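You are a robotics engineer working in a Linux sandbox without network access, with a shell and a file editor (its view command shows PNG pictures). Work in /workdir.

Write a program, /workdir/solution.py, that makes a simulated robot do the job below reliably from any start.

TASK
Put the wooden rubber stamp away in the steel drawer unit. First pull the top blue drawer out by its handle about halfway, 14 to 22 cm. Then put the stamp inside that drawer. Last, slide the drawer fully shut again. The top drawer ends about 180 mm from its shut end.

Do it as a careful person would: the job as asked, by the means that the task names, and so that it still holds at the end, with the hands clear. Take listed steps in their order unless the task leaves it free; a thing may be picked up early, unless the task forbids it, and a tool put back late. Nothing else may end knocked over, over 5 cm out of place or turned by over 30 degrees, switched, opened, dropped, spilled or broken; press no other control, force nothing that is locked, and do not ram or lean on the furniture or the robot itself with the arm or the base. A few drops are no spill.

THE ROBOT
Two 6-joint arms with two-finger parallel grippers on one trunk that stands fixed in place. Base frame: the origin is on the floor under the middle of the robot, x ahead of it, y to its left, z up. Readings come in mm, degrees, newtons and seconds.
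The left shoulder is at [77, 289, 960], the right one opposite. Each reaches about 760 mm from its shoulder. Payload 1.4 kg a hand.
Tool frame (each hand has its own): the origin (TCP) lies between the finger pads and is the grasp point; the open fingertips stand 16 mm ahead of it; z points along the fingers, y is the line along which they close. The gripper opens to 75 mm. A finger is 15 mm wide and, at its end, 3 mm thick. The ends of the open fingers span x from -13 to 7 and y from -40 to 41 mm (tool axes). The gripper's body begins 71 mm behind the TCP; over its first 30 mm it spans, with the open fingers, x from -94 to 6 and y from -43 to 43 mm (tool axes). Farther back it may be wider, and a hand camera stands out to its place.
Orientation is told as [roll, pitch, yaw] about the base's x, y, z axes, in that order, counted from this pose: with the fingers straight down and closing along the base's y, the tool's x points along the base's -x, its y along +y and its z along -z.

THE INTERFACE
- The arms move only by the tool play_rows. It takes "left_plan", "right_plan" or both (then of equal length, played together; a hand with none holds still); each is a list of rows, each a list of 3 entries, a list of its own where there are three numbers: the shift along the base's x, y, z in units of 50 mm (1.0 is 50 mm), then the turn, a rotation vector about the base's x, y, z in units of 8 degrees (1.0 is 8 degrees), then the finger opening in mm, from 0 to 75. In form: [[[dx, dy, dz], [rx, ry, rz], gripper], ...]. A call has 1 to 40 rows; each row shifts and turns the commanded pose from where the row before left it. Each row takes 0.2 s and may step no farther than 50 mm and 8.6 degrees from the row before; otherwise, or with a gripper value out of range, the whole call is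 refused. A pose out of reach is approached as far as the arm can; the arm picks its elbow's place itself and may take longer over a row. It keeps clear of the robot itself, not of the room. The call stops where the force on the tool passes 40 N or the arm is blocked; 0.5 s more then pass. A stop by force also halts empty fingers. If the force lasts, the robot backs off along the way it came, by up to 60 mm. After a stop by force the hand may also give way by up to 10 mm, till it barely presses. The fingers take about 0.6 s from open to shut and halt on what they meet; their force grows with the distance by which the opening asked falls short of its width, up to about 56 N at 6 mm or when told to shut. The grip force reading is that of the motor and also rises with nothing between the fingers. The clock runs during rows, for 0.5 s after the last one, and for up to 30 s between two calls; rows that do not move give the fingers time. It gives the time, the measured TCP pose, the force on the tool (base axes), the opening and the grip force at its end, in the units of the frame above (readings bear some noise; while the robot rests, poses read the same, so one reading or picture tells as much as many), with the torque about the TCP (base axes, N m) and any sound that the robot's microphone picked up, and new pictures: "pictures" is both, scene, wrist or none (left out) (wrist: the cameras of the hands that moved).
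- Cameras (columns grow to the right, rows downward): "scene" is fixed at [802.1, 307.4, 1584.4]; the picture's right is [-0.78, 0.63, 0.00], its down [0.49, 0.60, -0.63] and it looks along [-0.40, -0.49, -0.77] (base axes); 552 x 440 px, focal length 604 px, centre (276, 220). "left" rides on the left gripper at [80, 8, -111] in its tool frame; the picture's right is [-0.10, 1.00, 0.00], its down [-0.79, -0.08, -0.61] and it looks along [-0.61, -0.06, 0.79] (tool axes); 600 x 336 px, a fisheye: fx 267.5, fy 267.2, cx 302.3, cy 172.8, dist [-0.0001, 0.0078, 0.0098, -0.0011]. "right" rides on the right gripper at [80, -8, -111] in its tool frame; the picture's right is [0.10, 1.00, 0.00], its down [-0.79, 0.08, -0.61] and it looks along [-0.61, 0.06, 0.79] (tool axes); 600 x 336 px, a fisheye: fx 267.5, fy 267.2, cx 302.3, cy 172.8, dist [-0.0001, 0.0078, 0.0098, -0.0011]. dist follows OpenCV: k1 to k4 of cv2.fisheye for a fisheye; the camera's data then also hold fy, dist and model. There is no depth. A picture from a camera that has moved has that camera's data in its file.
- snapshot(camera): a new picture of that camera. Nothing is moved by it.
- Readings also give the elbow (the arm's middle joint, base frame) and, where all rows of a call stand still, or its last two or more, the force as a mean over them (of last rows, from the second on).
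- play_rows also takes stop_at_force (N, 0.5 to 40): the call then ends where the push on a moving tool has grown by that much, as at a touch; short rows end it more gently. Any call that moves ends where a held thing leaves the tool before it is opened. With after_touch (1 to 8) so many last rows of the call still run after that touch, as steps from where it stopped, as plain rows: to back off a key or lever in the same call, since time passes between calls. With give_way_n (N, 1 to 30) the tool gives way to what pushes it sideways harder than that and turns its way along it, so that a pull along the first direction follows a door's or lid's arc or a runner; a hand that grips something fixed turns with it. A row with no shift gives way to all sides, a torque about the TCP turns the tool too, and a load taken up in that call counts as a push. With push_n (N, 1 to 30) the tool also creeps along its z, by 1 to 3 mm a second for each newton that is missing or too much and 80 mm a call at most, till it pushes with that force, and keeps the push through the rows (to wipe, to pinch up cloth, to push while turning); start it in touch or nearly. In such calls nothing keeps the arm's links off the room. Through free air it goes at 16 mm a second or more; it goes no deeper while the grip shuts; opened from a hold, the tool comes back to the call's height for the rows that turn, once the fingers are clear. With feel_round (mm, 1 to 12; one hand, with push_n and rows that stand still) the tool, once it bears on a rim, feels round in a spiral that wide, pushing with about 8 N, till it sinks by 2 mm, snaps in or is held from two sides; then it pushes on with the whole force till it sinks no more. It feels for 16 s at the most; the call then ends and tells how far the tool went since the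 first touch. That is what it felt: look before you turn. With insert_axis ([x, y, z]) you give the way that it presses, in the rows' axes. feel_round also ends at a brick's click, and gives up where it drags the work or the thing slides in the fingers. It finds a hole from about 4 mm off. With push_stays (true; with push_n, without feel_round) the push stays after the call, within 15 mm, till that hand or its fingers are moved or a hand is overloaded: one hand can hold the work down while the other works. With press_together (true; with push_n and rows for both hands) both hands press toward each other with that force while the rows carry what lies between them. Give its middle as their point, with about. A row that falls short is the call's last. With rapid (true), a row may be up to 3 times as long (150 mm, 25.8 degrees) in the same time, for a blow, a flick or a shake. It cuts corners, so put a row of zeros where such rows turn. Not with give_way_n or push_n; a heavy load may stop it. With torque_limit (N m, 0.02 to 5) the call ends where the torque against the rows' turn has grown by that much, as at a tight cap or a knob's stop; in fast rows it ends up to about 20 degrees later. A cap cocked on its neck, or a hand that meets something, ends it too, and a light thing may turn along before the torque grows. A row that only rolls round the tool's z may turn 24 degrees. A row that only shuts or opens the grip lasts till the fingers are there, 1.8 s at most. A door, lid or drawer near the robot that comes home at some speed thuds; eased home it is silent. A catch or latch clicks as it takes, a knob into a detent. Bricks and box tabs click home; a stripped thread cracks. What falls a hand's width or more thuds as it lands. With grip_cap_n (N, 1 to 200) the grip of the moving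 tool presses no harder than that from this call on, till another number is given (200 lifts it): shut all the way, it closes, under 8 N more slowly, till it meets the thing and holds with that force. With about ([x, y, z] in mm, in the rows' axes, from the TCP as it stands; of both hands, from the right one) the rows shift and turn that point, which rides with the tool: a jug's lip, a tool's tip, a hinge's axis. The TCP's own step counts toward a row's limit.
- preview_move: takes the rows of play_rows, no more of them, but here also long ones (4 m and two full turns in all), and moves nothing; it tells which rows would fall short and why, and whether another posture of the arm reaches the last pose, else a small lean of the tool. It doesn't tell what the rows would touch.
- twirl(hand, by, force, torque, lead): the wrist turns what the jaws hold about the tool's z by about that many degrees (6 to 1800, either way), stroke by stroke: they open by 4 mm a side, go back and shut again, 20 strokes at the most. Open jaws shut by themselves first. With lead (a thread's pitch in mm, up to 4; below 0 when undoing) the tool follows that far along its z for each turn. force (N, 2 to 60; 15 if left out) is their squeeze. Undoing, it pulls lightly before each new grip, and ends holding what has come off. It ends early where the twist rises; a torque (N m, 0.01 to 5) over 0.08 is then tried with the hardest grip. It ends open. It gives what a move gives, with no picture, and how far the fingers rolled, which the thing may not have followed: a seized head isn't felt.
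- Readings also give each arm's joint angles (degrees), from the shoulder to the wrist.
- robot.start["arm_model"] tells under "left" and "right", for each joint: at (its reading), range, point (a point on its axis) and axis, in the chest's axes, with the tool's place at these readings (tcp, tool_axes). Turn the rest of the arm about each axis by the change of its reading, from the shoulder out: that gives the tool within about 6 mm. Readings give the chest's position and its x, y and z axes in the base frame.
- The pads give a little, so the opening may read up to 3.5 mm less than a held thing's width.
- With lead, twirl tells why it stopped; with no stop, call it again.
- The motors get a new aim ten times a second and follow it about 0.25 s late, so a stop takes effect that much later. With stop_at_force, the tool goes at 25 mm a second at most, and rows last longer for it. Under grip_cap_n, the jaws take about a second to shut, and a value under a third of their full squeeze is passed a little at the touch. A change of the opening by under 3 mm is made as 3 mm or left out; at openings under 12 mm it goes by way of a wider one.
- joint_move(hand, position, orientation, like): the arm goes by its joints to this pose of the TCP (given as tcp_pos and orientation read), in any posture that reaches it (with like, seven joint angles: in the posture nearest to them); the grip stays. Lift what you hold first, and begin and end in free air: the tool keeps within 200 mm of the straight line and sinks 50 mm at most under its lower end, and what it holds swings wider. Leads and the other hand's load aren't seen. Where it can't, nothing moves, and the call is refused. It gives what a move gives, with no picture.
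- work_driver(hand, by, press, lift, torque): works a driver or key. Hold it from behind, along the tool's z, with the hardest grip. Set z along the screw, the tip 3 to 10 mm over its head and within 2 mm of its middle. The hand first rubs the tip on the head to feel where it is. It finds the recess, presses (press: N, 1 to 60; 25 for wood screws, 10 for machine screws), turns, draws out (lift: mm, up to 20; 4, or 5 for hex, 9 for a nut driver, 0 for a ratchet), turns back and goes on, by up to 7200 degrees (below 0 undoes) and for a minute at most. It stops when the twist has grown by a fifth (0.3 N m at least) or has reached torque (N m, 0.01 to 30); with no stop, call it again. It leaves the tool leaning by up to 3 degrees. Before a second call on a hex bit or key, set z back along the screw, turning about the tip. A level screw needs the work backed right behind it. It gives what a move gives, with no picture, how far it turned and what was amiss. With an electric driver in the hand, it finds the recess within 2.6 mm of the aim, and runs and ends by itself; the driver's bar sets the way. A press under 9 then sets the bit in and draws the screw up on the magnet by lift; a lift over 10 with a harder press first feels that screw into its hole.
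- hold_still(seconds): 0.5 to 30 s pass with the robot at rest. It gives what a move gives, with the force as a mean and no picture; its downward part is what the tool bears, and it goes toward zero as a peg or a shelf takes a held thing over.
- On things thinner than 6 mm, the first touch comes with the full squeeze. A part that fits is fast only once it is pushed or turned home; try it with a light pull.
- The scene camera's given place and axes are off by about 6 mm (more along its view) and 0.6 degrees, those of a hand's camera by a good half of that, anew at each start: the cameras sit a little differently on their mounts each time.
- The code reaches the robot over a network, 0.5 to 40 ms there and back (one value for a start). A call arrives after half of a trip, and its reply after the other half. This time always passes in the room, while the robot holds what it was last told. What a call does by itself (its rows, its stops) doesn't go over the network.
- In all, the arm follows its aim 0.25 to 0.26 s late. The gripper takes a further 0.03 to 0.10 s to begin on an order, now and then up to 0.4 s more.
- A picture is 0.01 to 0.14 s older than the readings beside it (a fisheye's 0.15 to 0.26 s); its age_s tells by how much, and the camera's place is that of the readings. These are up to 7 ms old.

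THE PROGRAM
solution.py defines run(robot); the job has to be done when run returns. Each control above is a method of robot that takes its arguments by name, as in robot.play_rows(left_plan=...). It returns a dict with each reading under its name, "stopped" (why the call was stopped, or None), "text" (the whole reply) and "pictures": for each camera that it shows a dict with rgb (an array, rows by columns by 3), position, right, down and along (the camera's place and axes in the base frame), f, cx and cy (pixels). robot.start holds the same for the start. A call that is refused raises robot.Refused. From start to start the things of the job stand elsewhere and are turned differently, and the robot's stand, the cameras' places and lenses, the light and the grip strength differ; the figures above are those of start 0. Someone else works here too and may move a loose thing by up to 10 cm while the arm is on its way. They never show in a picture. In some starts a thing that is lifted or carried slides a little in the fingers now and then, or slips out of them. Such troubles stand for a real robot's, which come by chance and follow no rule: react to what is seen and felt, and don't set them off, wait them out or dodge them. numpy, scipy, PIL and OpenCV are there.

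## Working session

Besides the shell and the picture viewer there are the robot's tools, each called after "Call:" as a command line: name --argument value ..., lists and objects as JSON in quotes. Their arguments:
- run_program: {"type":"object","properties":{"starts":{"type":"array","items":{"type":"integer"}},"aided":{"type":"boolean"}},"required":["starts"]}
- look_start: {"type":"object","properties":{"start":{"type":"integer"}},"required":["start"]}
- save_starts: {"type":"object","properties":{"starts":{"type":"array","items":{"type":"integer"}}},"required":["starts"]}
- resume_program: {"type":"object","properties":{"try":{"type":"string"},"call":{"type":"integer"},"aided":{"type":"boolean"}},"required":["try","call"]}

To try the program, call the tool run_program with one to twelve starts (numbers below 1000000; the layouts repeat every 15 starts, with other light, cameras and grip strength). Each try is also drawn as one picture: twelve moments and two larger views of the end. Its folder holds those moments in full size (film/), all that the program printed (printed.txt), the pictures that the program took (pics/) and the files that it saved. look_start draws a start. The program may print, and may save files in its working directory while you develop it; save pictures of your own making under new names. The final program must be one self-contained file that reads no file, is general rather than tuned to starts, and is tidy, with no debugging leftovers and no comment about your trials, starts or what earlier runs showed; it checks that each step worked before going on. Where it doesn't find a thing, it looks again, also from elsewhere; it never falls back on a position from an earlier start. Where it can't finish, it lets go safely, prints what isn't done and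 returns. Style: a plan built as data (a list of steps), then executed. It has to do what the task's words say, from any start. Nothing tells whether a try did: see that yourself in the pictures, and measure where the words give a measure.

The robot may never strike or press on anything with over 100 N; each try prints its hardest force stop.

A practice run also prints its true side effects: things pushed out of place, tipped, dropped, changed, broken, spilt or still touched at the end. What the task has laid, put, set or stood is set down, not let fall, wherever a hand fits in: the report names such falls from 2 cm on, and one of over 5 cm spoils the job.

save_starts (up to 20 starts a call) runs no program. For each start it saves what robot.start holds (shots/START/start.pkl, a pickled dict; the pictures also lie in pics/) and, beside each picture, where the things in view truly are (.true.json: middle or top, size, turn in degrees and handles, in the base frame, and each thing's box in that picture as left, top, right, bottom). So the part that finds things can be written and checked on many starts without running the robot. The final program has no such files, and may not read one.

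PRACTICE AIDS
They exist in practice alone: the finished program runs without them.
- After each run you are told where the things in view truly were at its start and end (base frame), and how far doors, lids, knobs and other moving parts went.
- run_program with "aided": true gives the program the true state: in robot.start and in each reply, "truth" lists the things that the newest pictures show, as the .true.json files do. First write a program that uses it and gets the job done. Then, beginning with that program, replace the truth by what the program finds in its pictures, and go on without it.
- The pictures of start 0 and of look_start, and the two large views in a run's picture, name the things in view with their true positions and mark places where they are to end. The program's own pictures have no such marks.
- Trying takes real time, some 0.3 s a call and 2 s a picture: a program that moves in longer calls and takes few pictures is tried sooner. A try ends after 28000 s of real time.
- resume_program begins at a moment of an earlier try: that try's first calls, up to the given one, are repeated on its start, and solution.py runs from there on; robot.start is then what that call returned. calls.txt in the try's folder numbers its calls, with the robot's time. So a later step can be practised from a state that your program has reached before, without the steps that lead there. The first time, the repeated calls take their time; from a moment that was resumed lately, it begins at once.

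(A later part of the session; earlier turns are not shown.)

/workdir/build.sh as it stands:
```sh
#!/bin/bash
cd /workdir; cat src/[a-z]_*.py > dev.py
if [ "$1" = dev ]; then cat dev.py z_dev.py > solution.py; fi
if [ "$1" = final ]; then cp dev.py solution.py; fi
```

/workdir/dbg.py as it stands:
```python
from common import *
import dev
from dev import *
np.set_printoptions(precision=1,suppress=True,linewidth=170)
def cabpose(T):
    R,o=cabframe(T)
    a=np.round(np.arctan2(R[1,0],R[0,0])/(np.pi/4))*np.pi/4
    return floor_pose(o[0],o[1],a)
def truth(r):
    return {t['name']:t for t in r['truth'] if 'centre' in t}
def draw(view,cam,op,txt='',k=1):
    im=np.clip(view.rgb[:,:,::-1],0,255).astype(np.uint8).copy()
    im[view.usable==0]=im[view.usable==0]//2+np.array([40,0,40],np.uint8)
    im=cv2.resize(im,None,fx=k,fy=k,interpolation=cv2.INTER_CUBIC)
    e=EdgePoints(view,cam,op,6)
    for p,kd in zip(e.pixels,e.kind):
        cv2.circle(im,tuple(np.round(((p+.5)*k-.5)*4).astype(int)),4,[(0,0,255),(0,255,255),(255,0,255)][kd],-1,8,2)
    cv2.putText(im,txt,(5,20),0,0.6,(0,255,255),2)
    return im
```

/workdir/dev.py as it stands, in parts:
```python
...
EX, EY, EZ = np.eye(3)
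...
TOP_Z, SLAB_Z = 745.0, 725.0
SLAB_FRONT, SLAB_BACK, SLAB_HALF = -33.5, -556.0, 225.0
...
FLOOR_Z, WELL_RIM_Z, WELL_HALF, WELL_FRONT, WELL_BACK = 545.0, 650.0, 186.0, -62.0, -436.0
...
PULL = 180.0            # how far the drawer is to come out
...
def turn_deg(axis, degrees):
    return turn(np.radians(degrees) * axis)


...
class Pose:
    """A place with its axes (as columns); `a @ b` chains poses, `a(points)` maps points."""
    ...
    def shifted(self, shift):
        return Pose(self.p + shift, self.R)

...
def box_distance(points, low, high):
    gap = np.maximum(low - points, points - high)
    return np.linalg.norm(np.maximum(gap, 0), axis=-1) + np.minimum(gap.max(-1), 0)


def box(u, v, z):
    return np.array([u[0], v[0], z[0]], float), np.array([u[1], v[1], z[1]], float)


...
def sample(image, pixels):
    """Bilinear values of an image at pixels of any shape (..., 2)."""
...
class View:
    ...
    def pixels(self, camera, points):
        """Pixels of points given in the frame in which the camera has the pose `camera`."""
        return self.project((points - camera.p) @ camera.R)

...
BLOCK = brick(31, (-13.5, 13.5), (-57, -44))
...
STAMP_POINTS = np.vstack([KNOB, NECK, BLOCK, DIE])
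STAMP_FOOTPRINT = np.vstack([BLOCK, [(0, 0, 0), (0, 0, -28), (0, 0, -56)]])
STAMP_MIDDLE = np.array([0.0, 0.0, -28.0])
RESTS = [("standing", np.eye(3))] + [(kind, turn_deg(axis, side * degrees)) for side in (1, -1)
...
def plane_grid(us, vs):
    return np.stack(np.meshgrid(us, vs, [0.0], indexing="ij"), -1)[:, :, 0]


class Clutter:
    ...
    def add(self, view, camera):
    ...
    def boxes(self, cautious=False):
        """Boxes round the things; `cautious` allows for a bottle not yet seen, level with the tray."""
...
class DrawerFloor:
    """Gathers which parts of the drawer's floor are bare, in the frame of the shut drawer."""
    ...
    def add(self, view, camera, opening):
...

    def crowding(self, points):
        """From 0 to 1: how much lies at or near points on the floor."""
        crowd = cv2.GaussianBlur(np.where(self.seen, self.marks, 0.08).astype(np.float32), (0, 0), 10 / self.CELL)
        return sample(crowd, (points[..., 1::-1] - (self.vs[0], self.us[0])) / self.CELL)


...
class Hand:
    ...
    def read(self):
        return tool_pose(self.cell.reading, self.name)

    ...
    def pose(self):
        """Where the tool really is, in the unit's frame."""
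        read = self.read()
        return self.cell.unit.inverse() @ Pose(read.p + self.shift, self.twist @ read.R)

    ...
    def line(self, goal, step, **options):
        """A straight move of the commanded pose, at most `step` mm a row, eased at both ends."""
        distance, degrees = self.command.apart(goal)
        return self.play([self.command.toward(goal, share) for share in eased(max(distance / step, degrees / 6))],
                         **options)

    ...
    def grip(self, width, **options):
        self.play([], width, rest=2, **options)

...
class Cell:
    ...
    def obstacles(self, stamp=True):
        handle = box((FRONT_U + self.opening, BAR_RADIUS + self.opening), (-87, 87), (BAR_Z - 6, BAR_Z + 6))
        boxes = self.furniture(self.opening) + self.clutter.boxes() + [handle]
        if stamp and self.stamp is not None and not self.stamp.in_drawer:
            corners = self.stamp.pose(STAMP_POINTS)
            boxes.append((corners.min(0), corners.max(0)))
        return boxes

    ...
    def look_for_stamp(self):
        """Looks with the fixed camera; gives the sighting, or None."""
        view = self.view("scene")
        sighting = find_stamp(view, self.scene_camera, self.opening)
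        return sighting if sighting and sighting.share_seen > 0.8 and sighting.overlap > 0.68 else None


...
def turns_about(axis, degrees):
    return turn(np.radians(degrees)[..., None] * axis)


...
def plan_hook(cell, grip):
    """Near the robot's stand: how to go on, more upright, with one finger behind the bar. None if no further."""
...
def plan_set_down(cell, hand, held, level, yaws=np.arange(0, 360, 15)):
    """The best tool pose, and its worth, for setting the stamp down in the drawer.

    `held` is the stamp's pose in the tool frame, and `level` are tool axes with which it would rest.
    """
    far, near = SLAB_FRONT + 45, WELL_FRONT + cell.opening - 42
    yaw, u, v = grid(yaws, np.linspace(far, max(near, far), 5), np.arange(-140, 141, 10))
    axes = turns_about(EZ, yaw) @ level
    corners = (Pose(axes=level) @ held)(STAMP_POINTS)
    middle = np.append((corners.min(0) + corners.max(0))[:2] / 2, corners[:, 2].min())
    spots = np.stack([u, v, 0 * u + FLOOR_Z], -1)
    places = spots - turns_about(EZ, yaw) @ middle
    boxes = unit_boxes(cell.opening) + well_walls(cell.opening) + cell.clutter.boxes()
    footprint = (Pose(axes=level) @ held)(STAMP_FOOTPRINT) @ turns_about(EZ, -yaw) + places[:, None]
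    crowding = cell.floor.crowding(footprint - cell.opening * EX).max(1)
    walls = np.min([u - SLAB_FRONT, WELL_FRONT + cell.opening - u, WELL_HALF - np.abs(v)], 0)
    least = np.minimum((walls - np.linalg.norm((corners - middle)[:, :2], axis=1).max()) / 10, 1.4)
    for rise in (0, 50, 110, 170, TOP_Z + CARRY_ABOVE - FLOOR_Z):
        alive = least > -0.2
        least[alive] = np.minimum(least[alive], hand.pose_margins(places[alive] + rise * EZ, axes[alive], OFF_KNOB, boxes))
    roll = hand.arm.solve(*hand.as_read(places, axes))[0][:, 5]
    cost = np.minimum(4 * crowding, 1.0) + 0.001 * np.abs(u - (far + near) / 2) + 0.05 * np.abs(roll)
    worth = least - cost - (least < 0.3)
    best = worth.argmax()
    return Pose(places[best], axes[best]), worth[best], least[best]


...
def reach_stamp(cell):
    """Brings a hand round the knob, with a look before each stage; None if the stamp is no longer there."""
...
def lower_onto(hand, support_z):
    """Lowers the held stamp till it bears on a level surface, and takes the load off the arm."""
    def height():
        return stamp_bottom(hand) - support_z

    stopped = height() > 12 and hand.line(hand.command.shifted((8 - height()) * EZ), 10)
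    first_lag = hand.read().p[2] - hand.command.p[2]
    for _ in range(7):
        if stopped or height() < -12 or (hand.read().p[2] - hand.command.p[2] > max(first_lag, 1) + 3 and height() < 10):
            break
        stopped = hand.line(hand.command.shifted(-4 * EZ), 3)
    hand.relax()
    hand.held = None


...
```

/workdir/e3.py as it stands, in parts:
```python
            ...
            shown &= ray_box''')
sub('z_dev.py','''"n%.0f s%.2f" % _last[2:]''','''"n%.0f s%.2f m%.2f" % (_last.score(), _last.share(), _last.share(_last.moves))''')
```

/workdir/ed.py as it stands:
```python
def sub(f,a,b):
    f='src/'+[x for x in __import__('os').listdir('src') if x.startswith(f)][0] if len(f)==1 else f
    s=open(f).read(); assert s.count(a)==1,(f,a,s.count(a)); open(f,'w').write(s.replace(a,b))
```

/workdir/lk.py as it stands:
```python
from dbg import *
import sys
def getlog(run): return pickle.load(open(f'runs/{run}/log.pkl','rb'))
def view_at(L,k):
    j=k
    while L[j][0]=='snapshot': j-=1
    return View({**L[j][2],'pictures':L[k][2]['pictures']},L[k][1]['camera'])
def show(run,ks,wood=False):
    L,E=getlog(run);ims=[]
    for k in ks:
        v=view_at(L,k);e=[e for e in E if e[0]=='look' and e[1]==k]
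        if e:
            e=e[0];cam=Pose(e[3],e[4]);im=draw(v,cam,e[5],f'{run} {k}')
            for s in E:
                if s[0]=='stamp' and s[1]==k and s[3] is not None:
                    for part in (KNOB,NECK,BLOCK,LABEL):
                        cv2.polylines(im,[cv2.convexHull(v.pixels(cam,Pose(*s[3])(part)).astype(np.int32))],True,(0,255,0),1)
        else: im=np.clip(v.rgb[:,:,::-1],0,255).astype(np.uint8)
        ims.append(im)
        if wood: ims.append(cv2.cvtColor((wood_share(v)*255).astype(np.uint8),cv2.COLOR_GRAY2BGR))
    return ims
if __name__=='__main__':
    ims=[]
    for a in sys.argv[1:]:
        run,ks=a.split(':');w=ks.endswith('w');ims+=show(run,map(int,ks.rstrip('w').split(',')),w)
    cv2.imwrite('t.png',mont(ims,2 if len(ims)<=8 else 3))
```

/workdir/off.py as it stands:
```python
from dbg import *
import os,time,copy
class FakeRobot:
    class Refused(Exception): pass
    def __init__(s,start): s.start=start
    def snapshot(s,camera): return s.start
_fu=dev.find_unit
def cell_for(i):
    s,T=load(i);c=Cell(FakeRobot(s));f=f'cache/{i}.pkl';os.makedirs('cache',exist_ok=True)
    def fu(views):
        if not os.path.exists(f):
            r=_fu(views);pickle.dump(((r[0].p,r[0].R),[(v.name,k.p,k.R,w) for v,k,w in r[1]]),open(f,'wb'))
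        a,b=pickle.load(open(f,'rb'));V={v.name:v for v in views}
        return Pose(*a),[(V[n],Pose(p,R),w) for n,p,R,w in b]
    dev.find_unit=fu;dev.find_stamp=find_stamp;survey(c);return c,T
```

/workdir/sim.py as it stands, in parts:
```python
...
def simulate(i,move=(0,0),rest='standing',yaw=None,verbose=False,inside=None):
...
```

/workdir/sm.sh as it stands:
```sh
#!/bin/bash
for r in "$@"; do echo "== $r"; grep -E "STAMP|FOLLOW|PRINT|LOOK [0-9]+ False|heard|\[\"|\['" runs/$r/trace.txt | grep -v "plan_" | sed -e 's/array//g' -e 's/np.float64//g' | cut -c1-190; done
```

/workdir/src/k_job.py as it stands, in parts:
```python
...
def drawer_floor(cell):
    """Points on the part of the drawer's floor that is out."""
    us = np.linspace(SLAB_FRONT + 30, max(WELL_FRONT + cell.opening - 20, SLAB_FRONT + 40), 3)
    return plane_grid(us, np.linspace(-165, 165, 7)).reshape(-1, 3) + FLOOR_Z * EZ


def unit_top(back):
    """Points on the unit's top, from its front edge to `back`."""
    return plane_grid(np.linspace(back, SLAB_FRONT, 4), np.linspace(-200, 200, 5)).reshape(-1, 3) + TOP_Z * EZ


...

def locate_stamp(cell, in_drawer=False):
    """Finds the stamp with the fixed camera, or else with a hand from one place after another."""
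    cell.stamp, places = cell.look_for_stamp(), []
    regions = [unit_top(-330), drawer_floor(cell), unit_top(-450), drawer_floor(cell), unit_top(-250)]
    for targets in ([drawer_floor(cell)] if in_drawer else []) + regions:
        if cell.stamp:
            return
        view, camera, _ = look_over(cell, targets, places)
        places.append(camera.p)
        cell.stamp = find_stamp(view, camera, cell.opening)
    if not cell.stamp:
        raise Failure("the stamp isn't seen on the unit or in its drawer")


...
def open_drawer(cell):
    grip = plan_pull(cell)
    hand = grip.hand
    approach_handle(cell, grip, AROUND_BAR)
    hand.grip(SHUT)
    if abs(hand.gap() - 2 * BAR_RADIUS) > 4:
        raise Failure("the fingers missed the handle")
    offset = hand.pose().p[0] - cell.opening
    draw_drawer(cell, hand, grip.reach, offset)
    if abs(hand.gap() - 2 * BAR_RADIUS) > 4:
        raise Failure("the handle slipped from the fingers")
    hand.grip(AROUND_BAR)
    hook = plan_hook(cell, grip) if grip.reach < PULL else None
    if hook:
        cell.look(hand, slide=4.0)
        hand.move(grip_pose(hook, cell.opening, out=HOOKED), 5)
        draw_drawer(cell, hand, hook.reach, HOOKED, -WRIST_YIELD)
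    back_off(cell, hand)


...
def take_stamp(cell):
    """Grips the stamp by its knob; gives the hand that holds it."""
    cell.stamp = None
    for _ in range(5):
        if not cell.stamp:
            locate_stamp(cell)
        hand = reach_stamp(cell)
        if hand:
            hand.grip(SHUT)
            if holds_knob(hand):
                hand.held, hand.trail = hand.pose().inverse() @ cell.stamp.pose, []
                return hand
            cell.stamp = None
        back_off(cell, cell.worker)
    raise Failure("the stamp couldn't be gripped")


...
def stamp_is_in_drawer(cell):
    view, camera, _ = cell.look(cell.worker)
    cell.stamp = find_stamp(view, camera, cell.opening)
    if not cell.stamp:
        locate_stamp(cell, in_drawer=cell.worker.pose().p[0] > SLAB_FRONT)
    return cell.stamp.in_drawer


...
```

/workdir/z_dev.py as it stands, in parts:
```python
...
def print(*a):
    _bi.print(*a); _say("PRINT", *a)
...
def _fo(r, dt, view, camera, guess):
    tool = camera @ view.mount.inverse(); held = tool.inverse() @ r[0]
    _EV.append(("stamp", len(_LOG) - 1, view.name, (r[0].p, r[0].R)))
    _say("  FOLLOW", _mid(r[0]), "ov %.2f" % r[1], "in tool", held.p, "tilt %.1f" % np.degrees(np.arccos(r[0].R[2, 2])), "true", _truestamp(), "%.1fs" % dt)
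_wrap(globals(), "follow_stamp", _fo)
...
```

View /workdir/t.png

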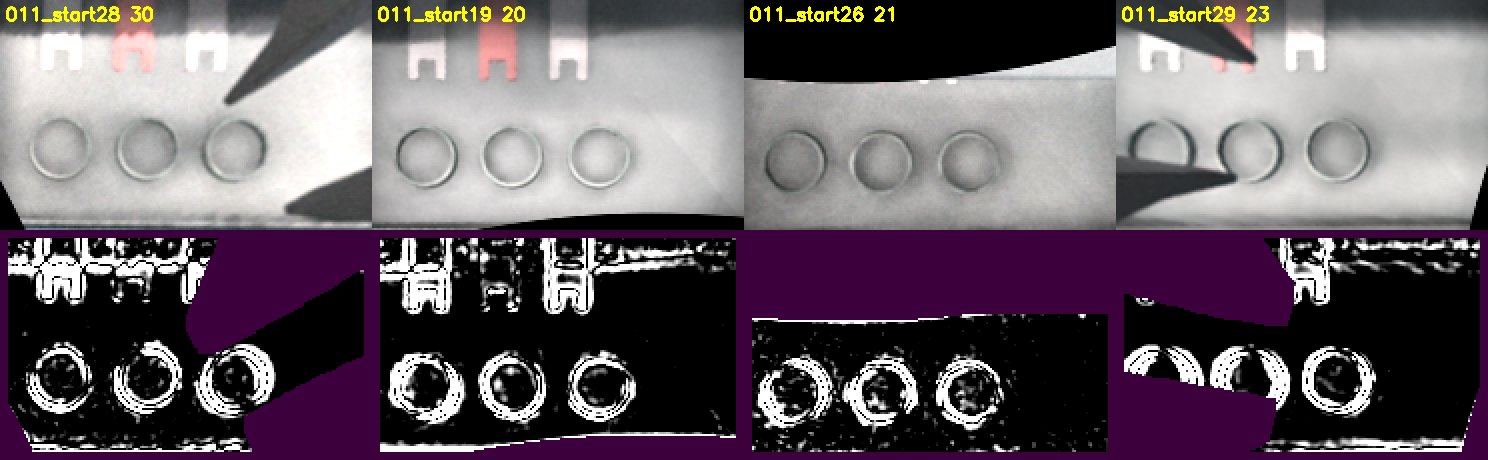

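```bash
cd /workdir && cat > e8.py <<'EOF'
from ed import sub
sub('e','''STAMP_FOOTPRINT = np.vstack([BLOCK, [(0, 0, 0), (0, 0, -28), (0, 0, -56)]])
''','''SOLE = np.array([[(x, y, -57.0) for x in range(-30, 31, 5)] for y in range(-18, 19, 6)])     # lines along the block
''')
sub('f','''    def crowding(self, points):
        """From 0 to 1: how much lies at or near points on the floor."""
        crowd = cv2.GaussianBlur(np.where(self.seen, self.marks, 0.08).astype(np.float32), (0, 0), 10 / self.CELL)
        return sample(crowd, (points[..., 1::-1] - (self.vs[0], self.us[0])) / self.CELL)
''','''    def unsteadiness(self, soles):
        """For soles (..., lines, points, 3): 0 on bare floor, 0.5 across other things, 1 with one long side on them."""
        marks = np.where(self.seen, self.marks, 0.06).astype(np.float32)
        cells = (soles[..., 1::-1] - (self.vs[0], self.us[0])) / self.CELL
        near, under = (sample(cv2.GaussianBlur(marks, (0, 0), blur / self.CELL), cells).max(-1) for blur in (8, 3))
        return np.minimum(3 * near.max(-1), 0.5) + np.ptp(np.clip(under - 0.1, 0, 0.5), axis=-1)
''')
sub('j','''    footprint = (Pose(axes=level) @ held)(STAMP_FOOTPRINT) @ turns_about(EZ, -yaw) + places[:, None]
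    crowding = cell.floor.crowding(footprint - cell.opening * EX).max(1)
''','''    soles = (Pose(axes=level) @ held)(SOLE) @ turns_about(EZ, -yaw)[:, None] + places[:, None, None]
''')
sub('j','''    cost = np.minimum(4 * crowding, 1.0) + 0.001 * np.abs(u - (far + near) / 2) + 0.05 * np.abs(roll)
''','''    cost = cell.floor.unsteadiness(soles - cell.opening * EX) + 0.001 * np.abs(u - (far + near) / 2) + 0.05 * np.abs(roll)
''')
sub('k','''    stopped = height() > 12 and hand.line(hand.command.shifted((8 - height()) * EZ), 10)
    first_lag = hand.read().p[2] - hand.command.p[2]
    for _ in range(7):
        if stopped or height() < -12 or (hand.read().p[2] - hand.command.p[2] > max(first_lag, 1) + 3 and height() < 10):
            break
''','''    def lag():
        return hand.read().p[2] - hand.command.p[2]

    stopped = height() > 20 and hand.line(hand.command.shifted((16 - height()) * EZ), 10)
    free_lag = np.clip(lag(), 1, 5)
    for _ in range(9):
        if stopped or height() < -12 or lag() - free_lag > (3 if height() < 8 else 6):
            break
''')
EOF
python e8.py && ./build.sh && cat > q12.py <<'EOF'
from lk import *
import sys
ims=[]
for a in sys.argv[1:]:
    run,ks=a.split(':');L,E=getlog(run)
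    for k in map(int,ks.split(',')):
        e=[e for e in E if e[0]=='look' and e[1]==k][0];v=view_at(L,k);cam=Pose(e[3],e[4])
        f=DrawerFloor();f.add(v,cam,e[5]);G=plane_grid(f.us,f.vs)
        px=v.pixels(cam,G+e[5]*EX+FLOOR_Z*EZ)
        col=[np.clip(sample(v.rgb,px)[:,:,::-1]*1.5,0,255).astype(np.uint8)]
        for yaw in (0,30,60,90):
            u=f.unsteadiness(G[:,:,None,None]+SOLE@turn_deg(EZ,yaw).T)
            col.append(cv2.applyColorMap((np.clip(u,0,1)*255).astype(np.uint8),cv2.COLORMAP_JET))
        ims.append(cv2.resize(np.vstack(col),None,fx=1.7,fy=1.7,interpolation=cv2.INTER_NEAREST))
cv2.imwrite('t.png',np.hstack(ims))
EOF
OMP_NUM_THREADS=1 python q12.py 011_start28:30 011_start19:20 011_start26:21 011_start29:23
```

```text
(no output)
```

View /workdir/t.png

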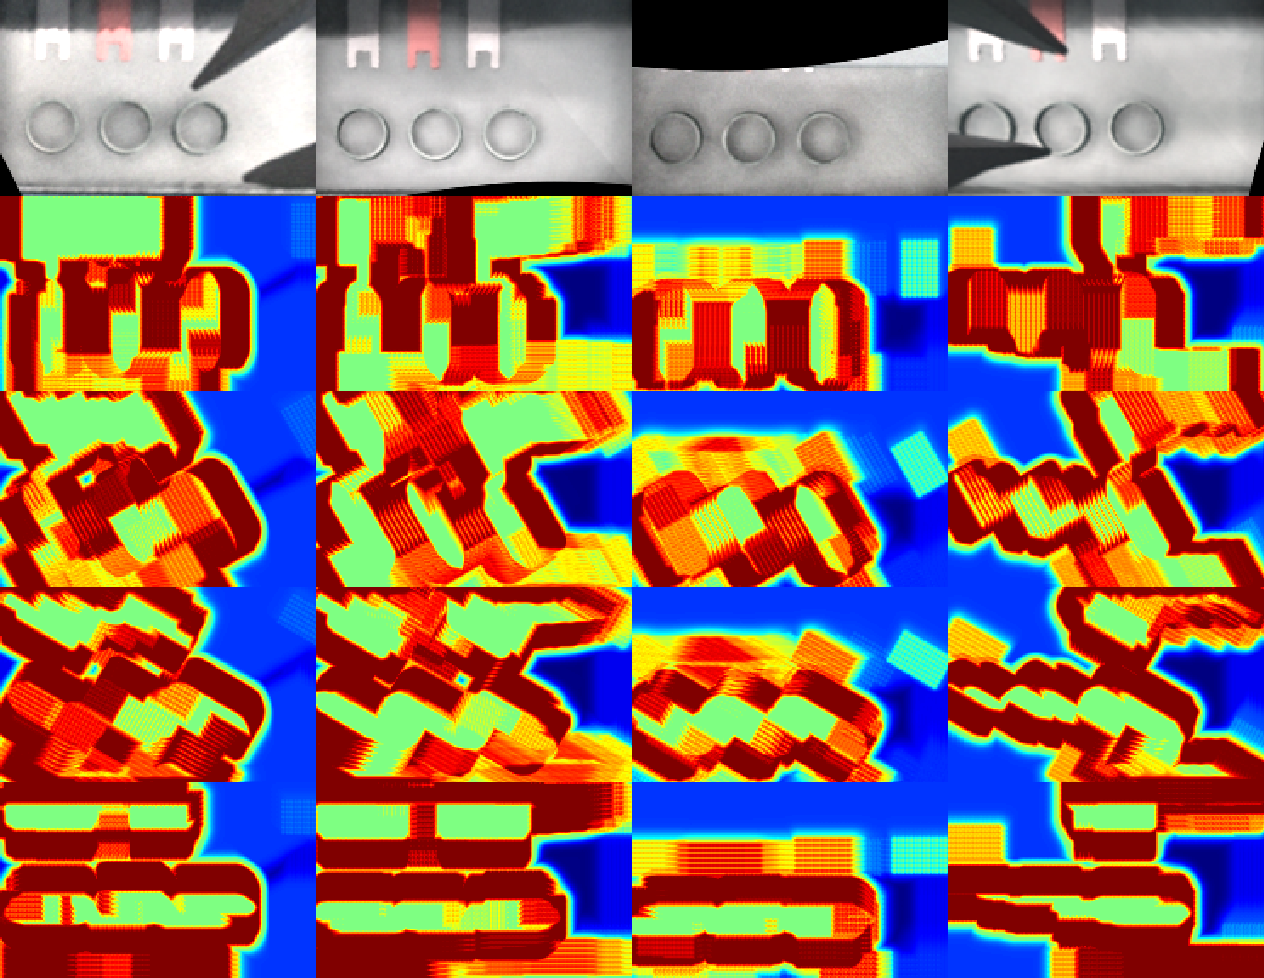

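```bash
cd /workdir && sed -n '/plan_push/,$p' runs/011_start28/trace.txt | sed -e 's/array//g' -e 's/np.float64//g' | cut -c1-330 | grep -v route | head -50;  sed -n '1,/plan_view/p' runs/011_start28/trace.txt | sed -e 's/array//g' -e 's/np.float64//g' | cut -c1-230 | grep -v route
```

```text
  plan_push ['left', -1.0, 6.0, 0.0, 0.0, 0] 0.4s
80 r t127.3 at [ 132.9  374.7 1017.9] lag [-2.3  0.6 -1. ] 0.5d F [-3.5  1.6  2.4] w 50.4 op 179.8  
81 l t136.9 at [204.   -0.2 702.9] lag [-4.3 -0.2  6.2] 0.7d F [ 0.7 -1.6  3.1] w 0.0 op 179.8  
82 l t137.6 at [204.3   0.2 703. ] lag [-4.   0.2  6.3] 0.8d F [ 1.2 -1.7  2.2] w 0.0 op 179.8  
  LOOK 83 True n91 s0.72 m0.73 op 183.1 true 179.8 shift [-12.2  -5.2  -7.2] twist [-3.3  1.6  0.6] 1.1s
84 l t140.4 at [204.7   1.9 661.5] lag [-4.8  2.1  6. ] 0.6d F [-0.8  1.1  1.6] w 0.0 op 179.8  
85 l t141.2 at [204.6   1.9 661.6] lag [-4.9  2.1  6.1] 0.6d F [0.4 0.4 1.9] w 0.0 op 179.8  
  LOOK 86 True n64 s0.64 m0.67 op 183.9 true 179.8 shift [-13.6  -6.   -8.7] twist [-2.9  1.9  0.9] 0.6s
87 l t142.9 at [204.3  -2.  648.9] lag [-3.4 -0.7  6.8] 0.3d F [ 0.9 -3.8  2.9] w 0.0 op 179.8 out of reach ["left hand out of reach, approached as far as the arm can: row 3 (row 3: the arm would meet the robot's body; short by 10.0 mm and 0.0 degrees)"]
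PRINT slide the drawer shut: the left hand didn't get there (out of reach)
88 l t143.7 at [204.3  -2.  648.9] lag [0. 0. 0.] 0.1d F [ 1.3 -3.9  2.1] w 0.0 op 179.8  
89 l t145.0 at [207.7  -3.4 670.2] lag [ 0.  -1.  -9.5] 0.4d F [-1.5  3.3 -2. ] w 0.0 op 179.8  
90 l t145.7 at [207.7  -3.4 670.1] lag [ 0.  -1.  -9.6] 0.4d F [-2.1  3.6 -2.9] w 0.0 op 179.8  
  LOOK 91 True n67 s0.64 m0.64 op 183.3 true 179.8 shift [-13.6  -3.4  -9.5] twist [-3.3  2.1  1.2] 0.7s
  plan_push ['right', 1.0, 4.0, 0.0, 0.0, 0] 0.4s
92 l t157.4 at [ 109.3 -524.2 1004.3] lag [-1.1 -1.5 -5.1] 0.8d F [-0.6  0.2  0.2] w 0.0 op 179.8  
93 r t166.6 at [206.3  -2.2 699.4] lag [-0.6 -2.2  1.9] 0.9d F [-0.5  0.   1.9] w 0.0 op 179.8  
94 r t167.3 at [206.3  -2.2 699.4] lag [-0.6 -2.2  1.9] 0.9d F [0.5 0.6 1.7] w 0.0 op 179.8  
  LOOK 95 True n90 s0.71 m0.72 op 182.8 true 179.8 shift [-1.  16.1 -1.1] twist [ 1.5  0.2 -0.1] 1.1s
96 r t169.9 at [204.9   3.5 662.6] lag [0.4 1.3 1.8] 0.8d F [1.4 1.4 1.7] w 0.0 op 179.8  
97 r t170.7 at [204.9   3.5 662.6] lag [0.4 1.3 1.8] 0.8d F [0.1 2.1 1.5] w 0.0 op 179.8  
  LOOK 98 True n70 s0.68 m0.68 op 183.3 true 179.8 shift [-1.6 14.9 -2.3] twist [ 1.1  0.4 -0.5] 0.6s
99 r t172.8 at [202.1  -0.9 627.8] lag [0.5 0.4 2. ] 0.3d F [2.4 1.5 2.3] w 0.0 op 179.8  
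100 r t176.5 at [ 37.9   3.7 622.4] lag [15.1  3.7 -1.2] 2.7d F [6.2 1.  4.8] w 0.0 op 29.3  
101 r t178.3 at [ 19.2   4.2 622.5] lag [16.2  4.2 -1.1] 2.8d F [6.1 1.6 4.8] w 0.0 op 10.8  
102 r t181.6 at [ 11.6   4.1 622.4] lag [16.6  4.1 -1.2] 3.1d F [6.4 2.1 4.7] w 0.0 op 3.4  
103 r t184.9 at [  8.1   4.6 622.3] lag [21.1  4.6 -1.3] 3.9d F [8.7 1.5 6.4] w 0.0 op -0.0  
104 r t188.2 at [  7.9   5.  621.8] lag [28.9  5.  -1.8] 5.7d F [11.1  1.3  8.3] w 0.0 op -0.0  
105 r t190.4 at [ 22.9   9.2 615.2] lag [ 1.   4.3 -6.6] 0.6d F [-2.8 -0.8 -4.2] w 0.0 op -0.0  
106 r t192.1 at [ 39.3   8.2 667.2] lag [-0.7  1.6 -6.3] 0.4d F [-2.8 -2.5 -3.4] w 0.0 op -0.0  
107 r t192.8 at [ 39.4   8.3 667.1] lag [-0.6  1.7 -6.4] 0.3d F [-3.2 -1.5 -2.7] w 0.0 op -0.0  
  LOOK 108 True n141 s0.68 m0.65 op -2.1 true -0.0 shift [-3.1 15.5 -0.4] twist [ 0.6 -1.6 -0.4] 1.4s
109 r t202.1 at [ 128.9  385.6 1014.1] lag [-0.3  0.5 -4.5] 0.8d F [-0.4 -1.1 -2.7] w 0.0 op -0.0  
PRINT The stamp is in the top drawer, and the drawer is shut.
  UNIT (([439. , -73.7,   0. ]), [('scene', 1.0), ('left', 1.0), ('right', (0.93))]) err [4.2 0.5] 9.7s
  STAMP scene (([-188.8,   35. ,  783.3]), 'standing', False, 0.78, 1.0) true [-184.   30.  784.] 0.1s
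  plan_pull ['left', -1.0, 30.0, 0.0, 0.0, 105.0] 0.5s
4 r t18.1 at [ 135.2  372.9 1020.1] lag [ 1.6 -1.7 -3.4] 1.4d F [ 0.8 -1.3 -1.1] w 75.0 op 0.0  
5 l t21.8 at [ 61.4  -1.4 740.7] lag [ 0.4 -1.4  3. ] 0.6d F [ 3.2 -8.1  2. ] w 34.1 op 0.0  
6 l t22.5 at [ 61.4  -1.3 740.9] lag [ 0.4 -1.3  3.2] 0.6d F [ 1.2 -5.8  1.3] w 34.1 op 0.0  
  LOOK 7 True n174 s0.76 m0.83 op 0.0 true 0.0 shift [-13.8  -5.6  -2.8] twist [-2.7 -0.2  0.6] 1.4s
8 l t25.6 at [ 34.3   1.4 691.6] lag [1.2 0.1 4.8] 0.3d F [ 4.3 -6.8  3.6] w 34.1 op 0.0  
9 l t26.4 at [ 34.2   1.4 691.7] lag [1.1 0.1 4.9] 0.2d F [ 2.1 -3.1  2.1] w 34.1 op 0.0  
  LOOK 10 True n165 s0.71 m0.85 op 0.0 true 0.0 shift [-11.3  -4.7  -3.6] twist [-3.1 -0.1  0.3] 0.8s
11 l t28.7 at [ 16.    0.6 660.7] lag [1.  0.7 5.9] 0.4d F [ 3.6 -4.5  3.7] w 34.1 op 0.0  
12 l t29.4 at [ 16.    0.7 660.8] lag [1.  0.8 6. ] 0.4d F [ 2.7 -3.5  2.7] w 34.1 op 0.0  
  LOOK 13 True n111 s0.59 m0.63 op 0.0 true 0.0 shift [-10.9  -5.2  -3.9] twist [-2.6 -0.1  0.3] 0.8s
14 l t31.7 at [ -2.8   2.2 628.5] lag [-0.2  3.   5.1] 0.7d F [ 6.8 -9.3  4.7] w 34.1 op 0.0  
15 l t32.4 at [ -2.3   0.8 627.5] lag [-0.8  3.4  3.4] 0.7d F [-3.9  7.4 -4. ] w 34.1 op 0.0  
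16 l t33.6 at [ -5.2   0.6 629.7] lag [-3.7  3.1  5.6] 1.2d F [-1.3  1.7  1.8] w 11.4 op 1.2  
17 l t36.1 at [ 87.3   2.7 629.3] lag [-16.1   5.3   5.2] 2.7d F [-5.7  3.6  0.2] w 11.4 op 89.4  
18 l t37.2 at [105.3   2.5 629.1] lag [-15.6   5.1   5. ] 2.6d F [-4.7  3.1  0.4] w 11.4 op 106.9  
19 l t38.5 at [103.6   1.5 629.3] lag [-1.7 -1.1  0.2] 0.3d F [-0.9  1.6  0. ] w 11.4 op 106.9  
20 l t39.7 at [104.1   1.4 629.3] lag [-1.2 -1.2  0.2] 0.3d F [-0.  -0.5 -0.3] w 34.4 op 106.9  
  plan_hook ['left', -1.0, 5.0, 0.0, 0.0, 180.0] 0.0s
21 l t40.4 at [104.1   1.4 629.3] lag [-1.2 -1.2  0.2] 0.3d F [-0.3 -0.5  0.7] w 34.4 op 106.9  
  LOOK 22 True n65 s0.54 m0.47 op 110.4 true 106.9 shift [-11.8  -8.4  -3.5] twist [-2.7  1.1 -0.3] 0.7s
23 l t43.0 at [115.8   2.8 634.9] lag [-5.4  2.8  6.8] 1.8d F [ 3.6 -6.9  3.7] w 34.4 op 107.0  
24 l t45.0 at [165.6   3.8 632. ] lag [-25.1   3.8   3.9] 4.8d F [-5.1  0.6  0.9] w 34.7 op 153.1  
25 l t46.5 at [192.2   4.1 631.3] lag [-25.9   4.1   3.2] 4.4d F [-5.6  3.9 -1.2] w 34.7 op 179.6 out of reach ["left hand out of reach, approached as far as the arm can: row 5 (row 5: the arm would meet the robot's body; short by
26 l t48.0 at [188.1   3.9 632.1] lag [-4.1 -0.2  0.8] 0.4d F [ 1.5 -3.1  2.3] w 34.4 op 179.6  
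27 l t49.5 at [189.8  -0.3 673.7] lag [-3.5 -3.5 -6.8] 0.7d F [-0.5  2.5 -2.6] w 34.4 op 179.8  
  plan_view ['left', (([ 95.3, -86.6, 840. ]), 'z', [0.0, 0.0, -1.0], 'x', [0.5, -0.87, 0.0])] 0.0s
```

```bash
cd /workdir && cat > e9.py <<'EOF'
from ed import sub
sub('k','''def locate_stamp(cell, in_drawer=False):
    """Finds the stamp with the fixed camera, or else with a hand from one place after another."""
    cell.stamp, places = cell.look_for_stamp(), []
    regions = [unit_top(-330), drawer_floor(cell), unit_top(-450), drawer_floor(cell), unit_top(-250)]
    for targets in ([drawer_floor(cell)] if in_drawer else []) + regions:
''','''def below(cell, place):
    """Points round the spot under a place, on the unit's top or on its drawer's floor."""
    surface = drawer_floor(cell) if place[0] > SLAB_FRONT else unit_top(-450)
    return surface[np.argsort(np.linalg.norm((surface - place)[:, :2], axis=1))[:9]]


def locate_stamp(cell):
    """Finds the stamp with the fixed camera, or else with a hand: first under the hand, then in other places."""
    cell.stamp, places = cell.look_for_stamp(), []
    for targets in (below(cell, cell.worker.pose().p), unit_top(-330), drawer_floor(cell),
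                    unit_top(-450), drawer_floor(cell), unit_top(-250)):
''')
sub('k','''        locate_stamp(cell, in_drawer=cell.worker.pose().p[0] > SLAB_FRONT)
''','''        locate_stamp(cell)
''')
sub('k','''    hook = plan_hook(cell, grip) if grip.reach < PULL else None
''','''    hook = plan_hook(cell, grip) if cell.opening < PULL - 12 else None
''')
sub('z_dev.py','np.arccos(r[0].R[2, 2])','np.arccos(min(r[0].R[2, 2], 1))')
EOF
python e9.py; sed -n '/^def locate_stamp/,/^# ---/p' src/k_job.py
```

```text
def locate_stamp(cell):
    """Finds the stamp with the fixed camera, or else with a hand: first under the hand, then in other places."""
    cell.stamp, places = cell.look_for_stamp(), []
    for targets in (below(cell, cell.worker.pose().p), unit_top(-330), drawer_floor(cell),
                    unit_top(-450), drawer_floor(cell), unit_top(-250)):
        if cell.stamp:
            return
        view, camera, _ = look_over(cell, targets, places)
        places.append(camera.p)
        cell.stamp = find_stamp(view, camera, cell.opening)
    if not cell.stamp:
        raise Failure("the stamp isn't seen on the unit or in its drawer")


# ---------------------------------------------------------------- the drawer
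```

```bash
cd /workdir && cat > e9.py <<'EOF'
from ed import sub
sub('k','''def locate_stamp(cell):
    """Finds the stamp with the fixed camera, or else with a hand: first under the hand, then in other places."""
    cell.stamp, places = cell.look_for_stamp(), []
    for targets in (below(cell, cell.worker.pose().p), unit_top(-330), drawer_floor(cell),
                    unit_top(-450), drawer_floor(cell), unit_top(-250)):
''','''def locate_stamp(cell, near):
    """Finds the stamp with the fixed camera, or else with a hand: first at the place `near`, then in others."""
    cell.stamp, places = cell.look_for_stamp(), []
    for targets in (below(cell, near), unit_top(-330), drawer_floor(cell),
                    unit_top(-450), drawer_floor(cell), unit_top(-250)):
''')
sub('k','''    cell.stamp = None
    for _ in range(5):
        if not cell.stamp:
            locate_stamp(cell)
        hand = reach_stamp(cell)
''','''    near = cell.stamp.pose.p if cell.stamp else unit_top(-330).mean(0)
    cell.stamp = None
    for _ in range(5):
        if not cell.stamp:
            locate_stamp(cell, near)
        near = cell.stamp.pose.p
        hand = reach_stamp(cell)
''')
sub('k','''    if not cell.stamp:
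        locate_stamp(cell)
    return''','''    if not cell.stamp:
        locate_stamp(cell, cell.worker.pose().p)
    return''')
sub('i','''    def obstacles(self, stamp=True):
''','''    def obstacles(self):
        """What a travelling hand keeps clear of; the stamp may be anywhere on the top till it is put away."""
''')
sub('i','''        if stamp and self.stamp is not None and not self.stamp.in_drawer:
            corners = self.stamp.pose(STAMP_POINTS)
            boxes.append((corners.min(0), corners.max(0)))
''','''        if not (self.stamp and self.stamp.in_drawer):
            height = self.stamp.pose(STAMP_POINTS)[:, 2].max() if self.stamp else TOP_Z + np.ptp(STAMP_POINTS[:, 2])
            boxes.append(box((SLAB_BACK, SLAB_FRONT - 15), (-SLAB_HALF, SLAB_HALF), (TOP_Z, height)))
''')
EOF
python e9.py; grep -n "obstacles(" src/*; ./build.sh; export OMP_NUM_THREADS=1; (python sim.py 0 1 2 3 4 5 6 7 > o1.txt 2>&1 &  python sim.py 8 9 10 11 12 13 14 > o2.txt 2>&1; wait); cat o1.txt o2.txt | cut -c1-400
```

```text
src/h_hand.py:170:        boxes, narrow = self.cell.obstacles(), min(width, self.width)
src/h_hand.py:189:            margins = self.margins(options, self.width, self.cell.obstacles(), 40.0)
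src/i_cell.py:33:    def obstacles(self):
src/j_plan.py:212:        margins = hand.pose_margins(places, axes, hand.width, cell.obstacles(), TRANSIT_ROOM)
src/k_job.py:74:    roomy = hand.pose_margins(high.p[None], high.R[None], width, cell.obstacles(), 20.0)[0] > 0.8
0 [0 0] standing None OK op 180 t 99 cpu 13 [ 28. 120. 607.] {}
1 [0 0] standing None OK op 181 t 96 cpu 17 [ 44. 120. 607.] {('open', 'unit'): (10, (2, 20, [115.0, -0.0, 628.0])), ('shut', 'unit'): (6, (2, 42, [186.0, 1.0, 627.0]))}
2 [0 0] standing None OK op 179 t 101 cpu 6 [ 43. 130. 607.] {}
3 [0 0] standing None OK op 180 t 103 cpu 8 [ 44. 130. 607.] {}
4 [0 0] standing None OK op 179 t 91 cpu 12 [ 43. -50. 607.] {}
5 [0 0] standing None OK op 179 t 97 cpu 6 [ 43. 130. 607.] {}
6 [0 0] standing None OK op 160 t 97 cpu 18 [ 34. 130. 607.] {('open', 'stand'): (24, 'left'), ('open', 'unit'): (2, (2, 11, [171.0, -1.0, 629.0])), ('shut', 'stand'): (25, 'right'), ('shut', 'unit'): (-3, (2, 40, [166.0, 0.0, 629.0]))}
7 [0 0] standing None OK op 179 t 95 cpu 12 [ 43. 130. 607.] {}
8 [0 0] standing None OK op 180 t 104 cpu 7 [ 44. 140. 607.] {}
9 [0 0] standing None OK op 179 t 101 cpu 9 [ 43. 130. 607.] {}
10 [0 0] standing None OK op 179 t 96 cpu 7 [ 43. 130. 607.] {('open', 'unit'): (11, (2, 37, [-2.0, -34.0, 630.0]))}
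11 [0 0] standing None OK op 179 t 89 cpu 22 [  43. -100.  607.] {}
12 [0 0] standing None OK op 180 t 102 cpu 9 [ 44. 130. 607.] {('open', 'stand'): (24, 'left'), ('open', 'unit'): (8, (2, 20, [-1.0, -34.0, 629.0])), ('shut', 'unit'): (7, (2, 26, [186.0, -34.0, 628.0]))}
13 [0 0] standing None OK op 181 t 105 cpu 20 [ 28. 130. 607.] {('open', 'unit'): (11, (2, 25, [-1.0, 0.0, 629.0]))}
14 [0 0] standing None OK op 179 t 97 cpu 12 [ 59. 110. 607.] {}
```

```bash
cd /workdir && ./build.sh dev && cat > sim2.py <<'EOF'
from sim import *
rng=np.random.default_rng(int(sys.argv[1]));mode=sys.argv[2]
for n in range(int(sys.argv[3])):
    i=int(rng.integers(15));c,T=cell_for(i);B=c.clutter.boxes()
    while True:
        m=rng.normal(size=2);m*=rng.uniform(40,100)/np.linalg.norm(m);p=c.stamp.pose.p+(*m,0)
        if p[0]<SLAB_FRONT-30 and abs(p[1])<195 and all(box_distance(np.array([p[0],p[1],760]),*b)>25 for b in B): break
    try:
        if mode=='move': simulate(i,m,'standing',int(rng.integers(360)))
        if mode=='lie': simulate(i,m,'on its side',int(rng.integers(360)))
    except Exception as e:
        import traceback;print(i,m,traceback.format_exc()[-600:])
EOF
export OMP_NUM_THREADS=1; nohup python sim2.py 1 move 30 > o1.txt 2>&1 &
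cd /workdir; OMP_NUM_THREADS=1 nohup python sim2.py 2 lie 30 > o2.txt 2>&1 &
```

```text
(no output)
```

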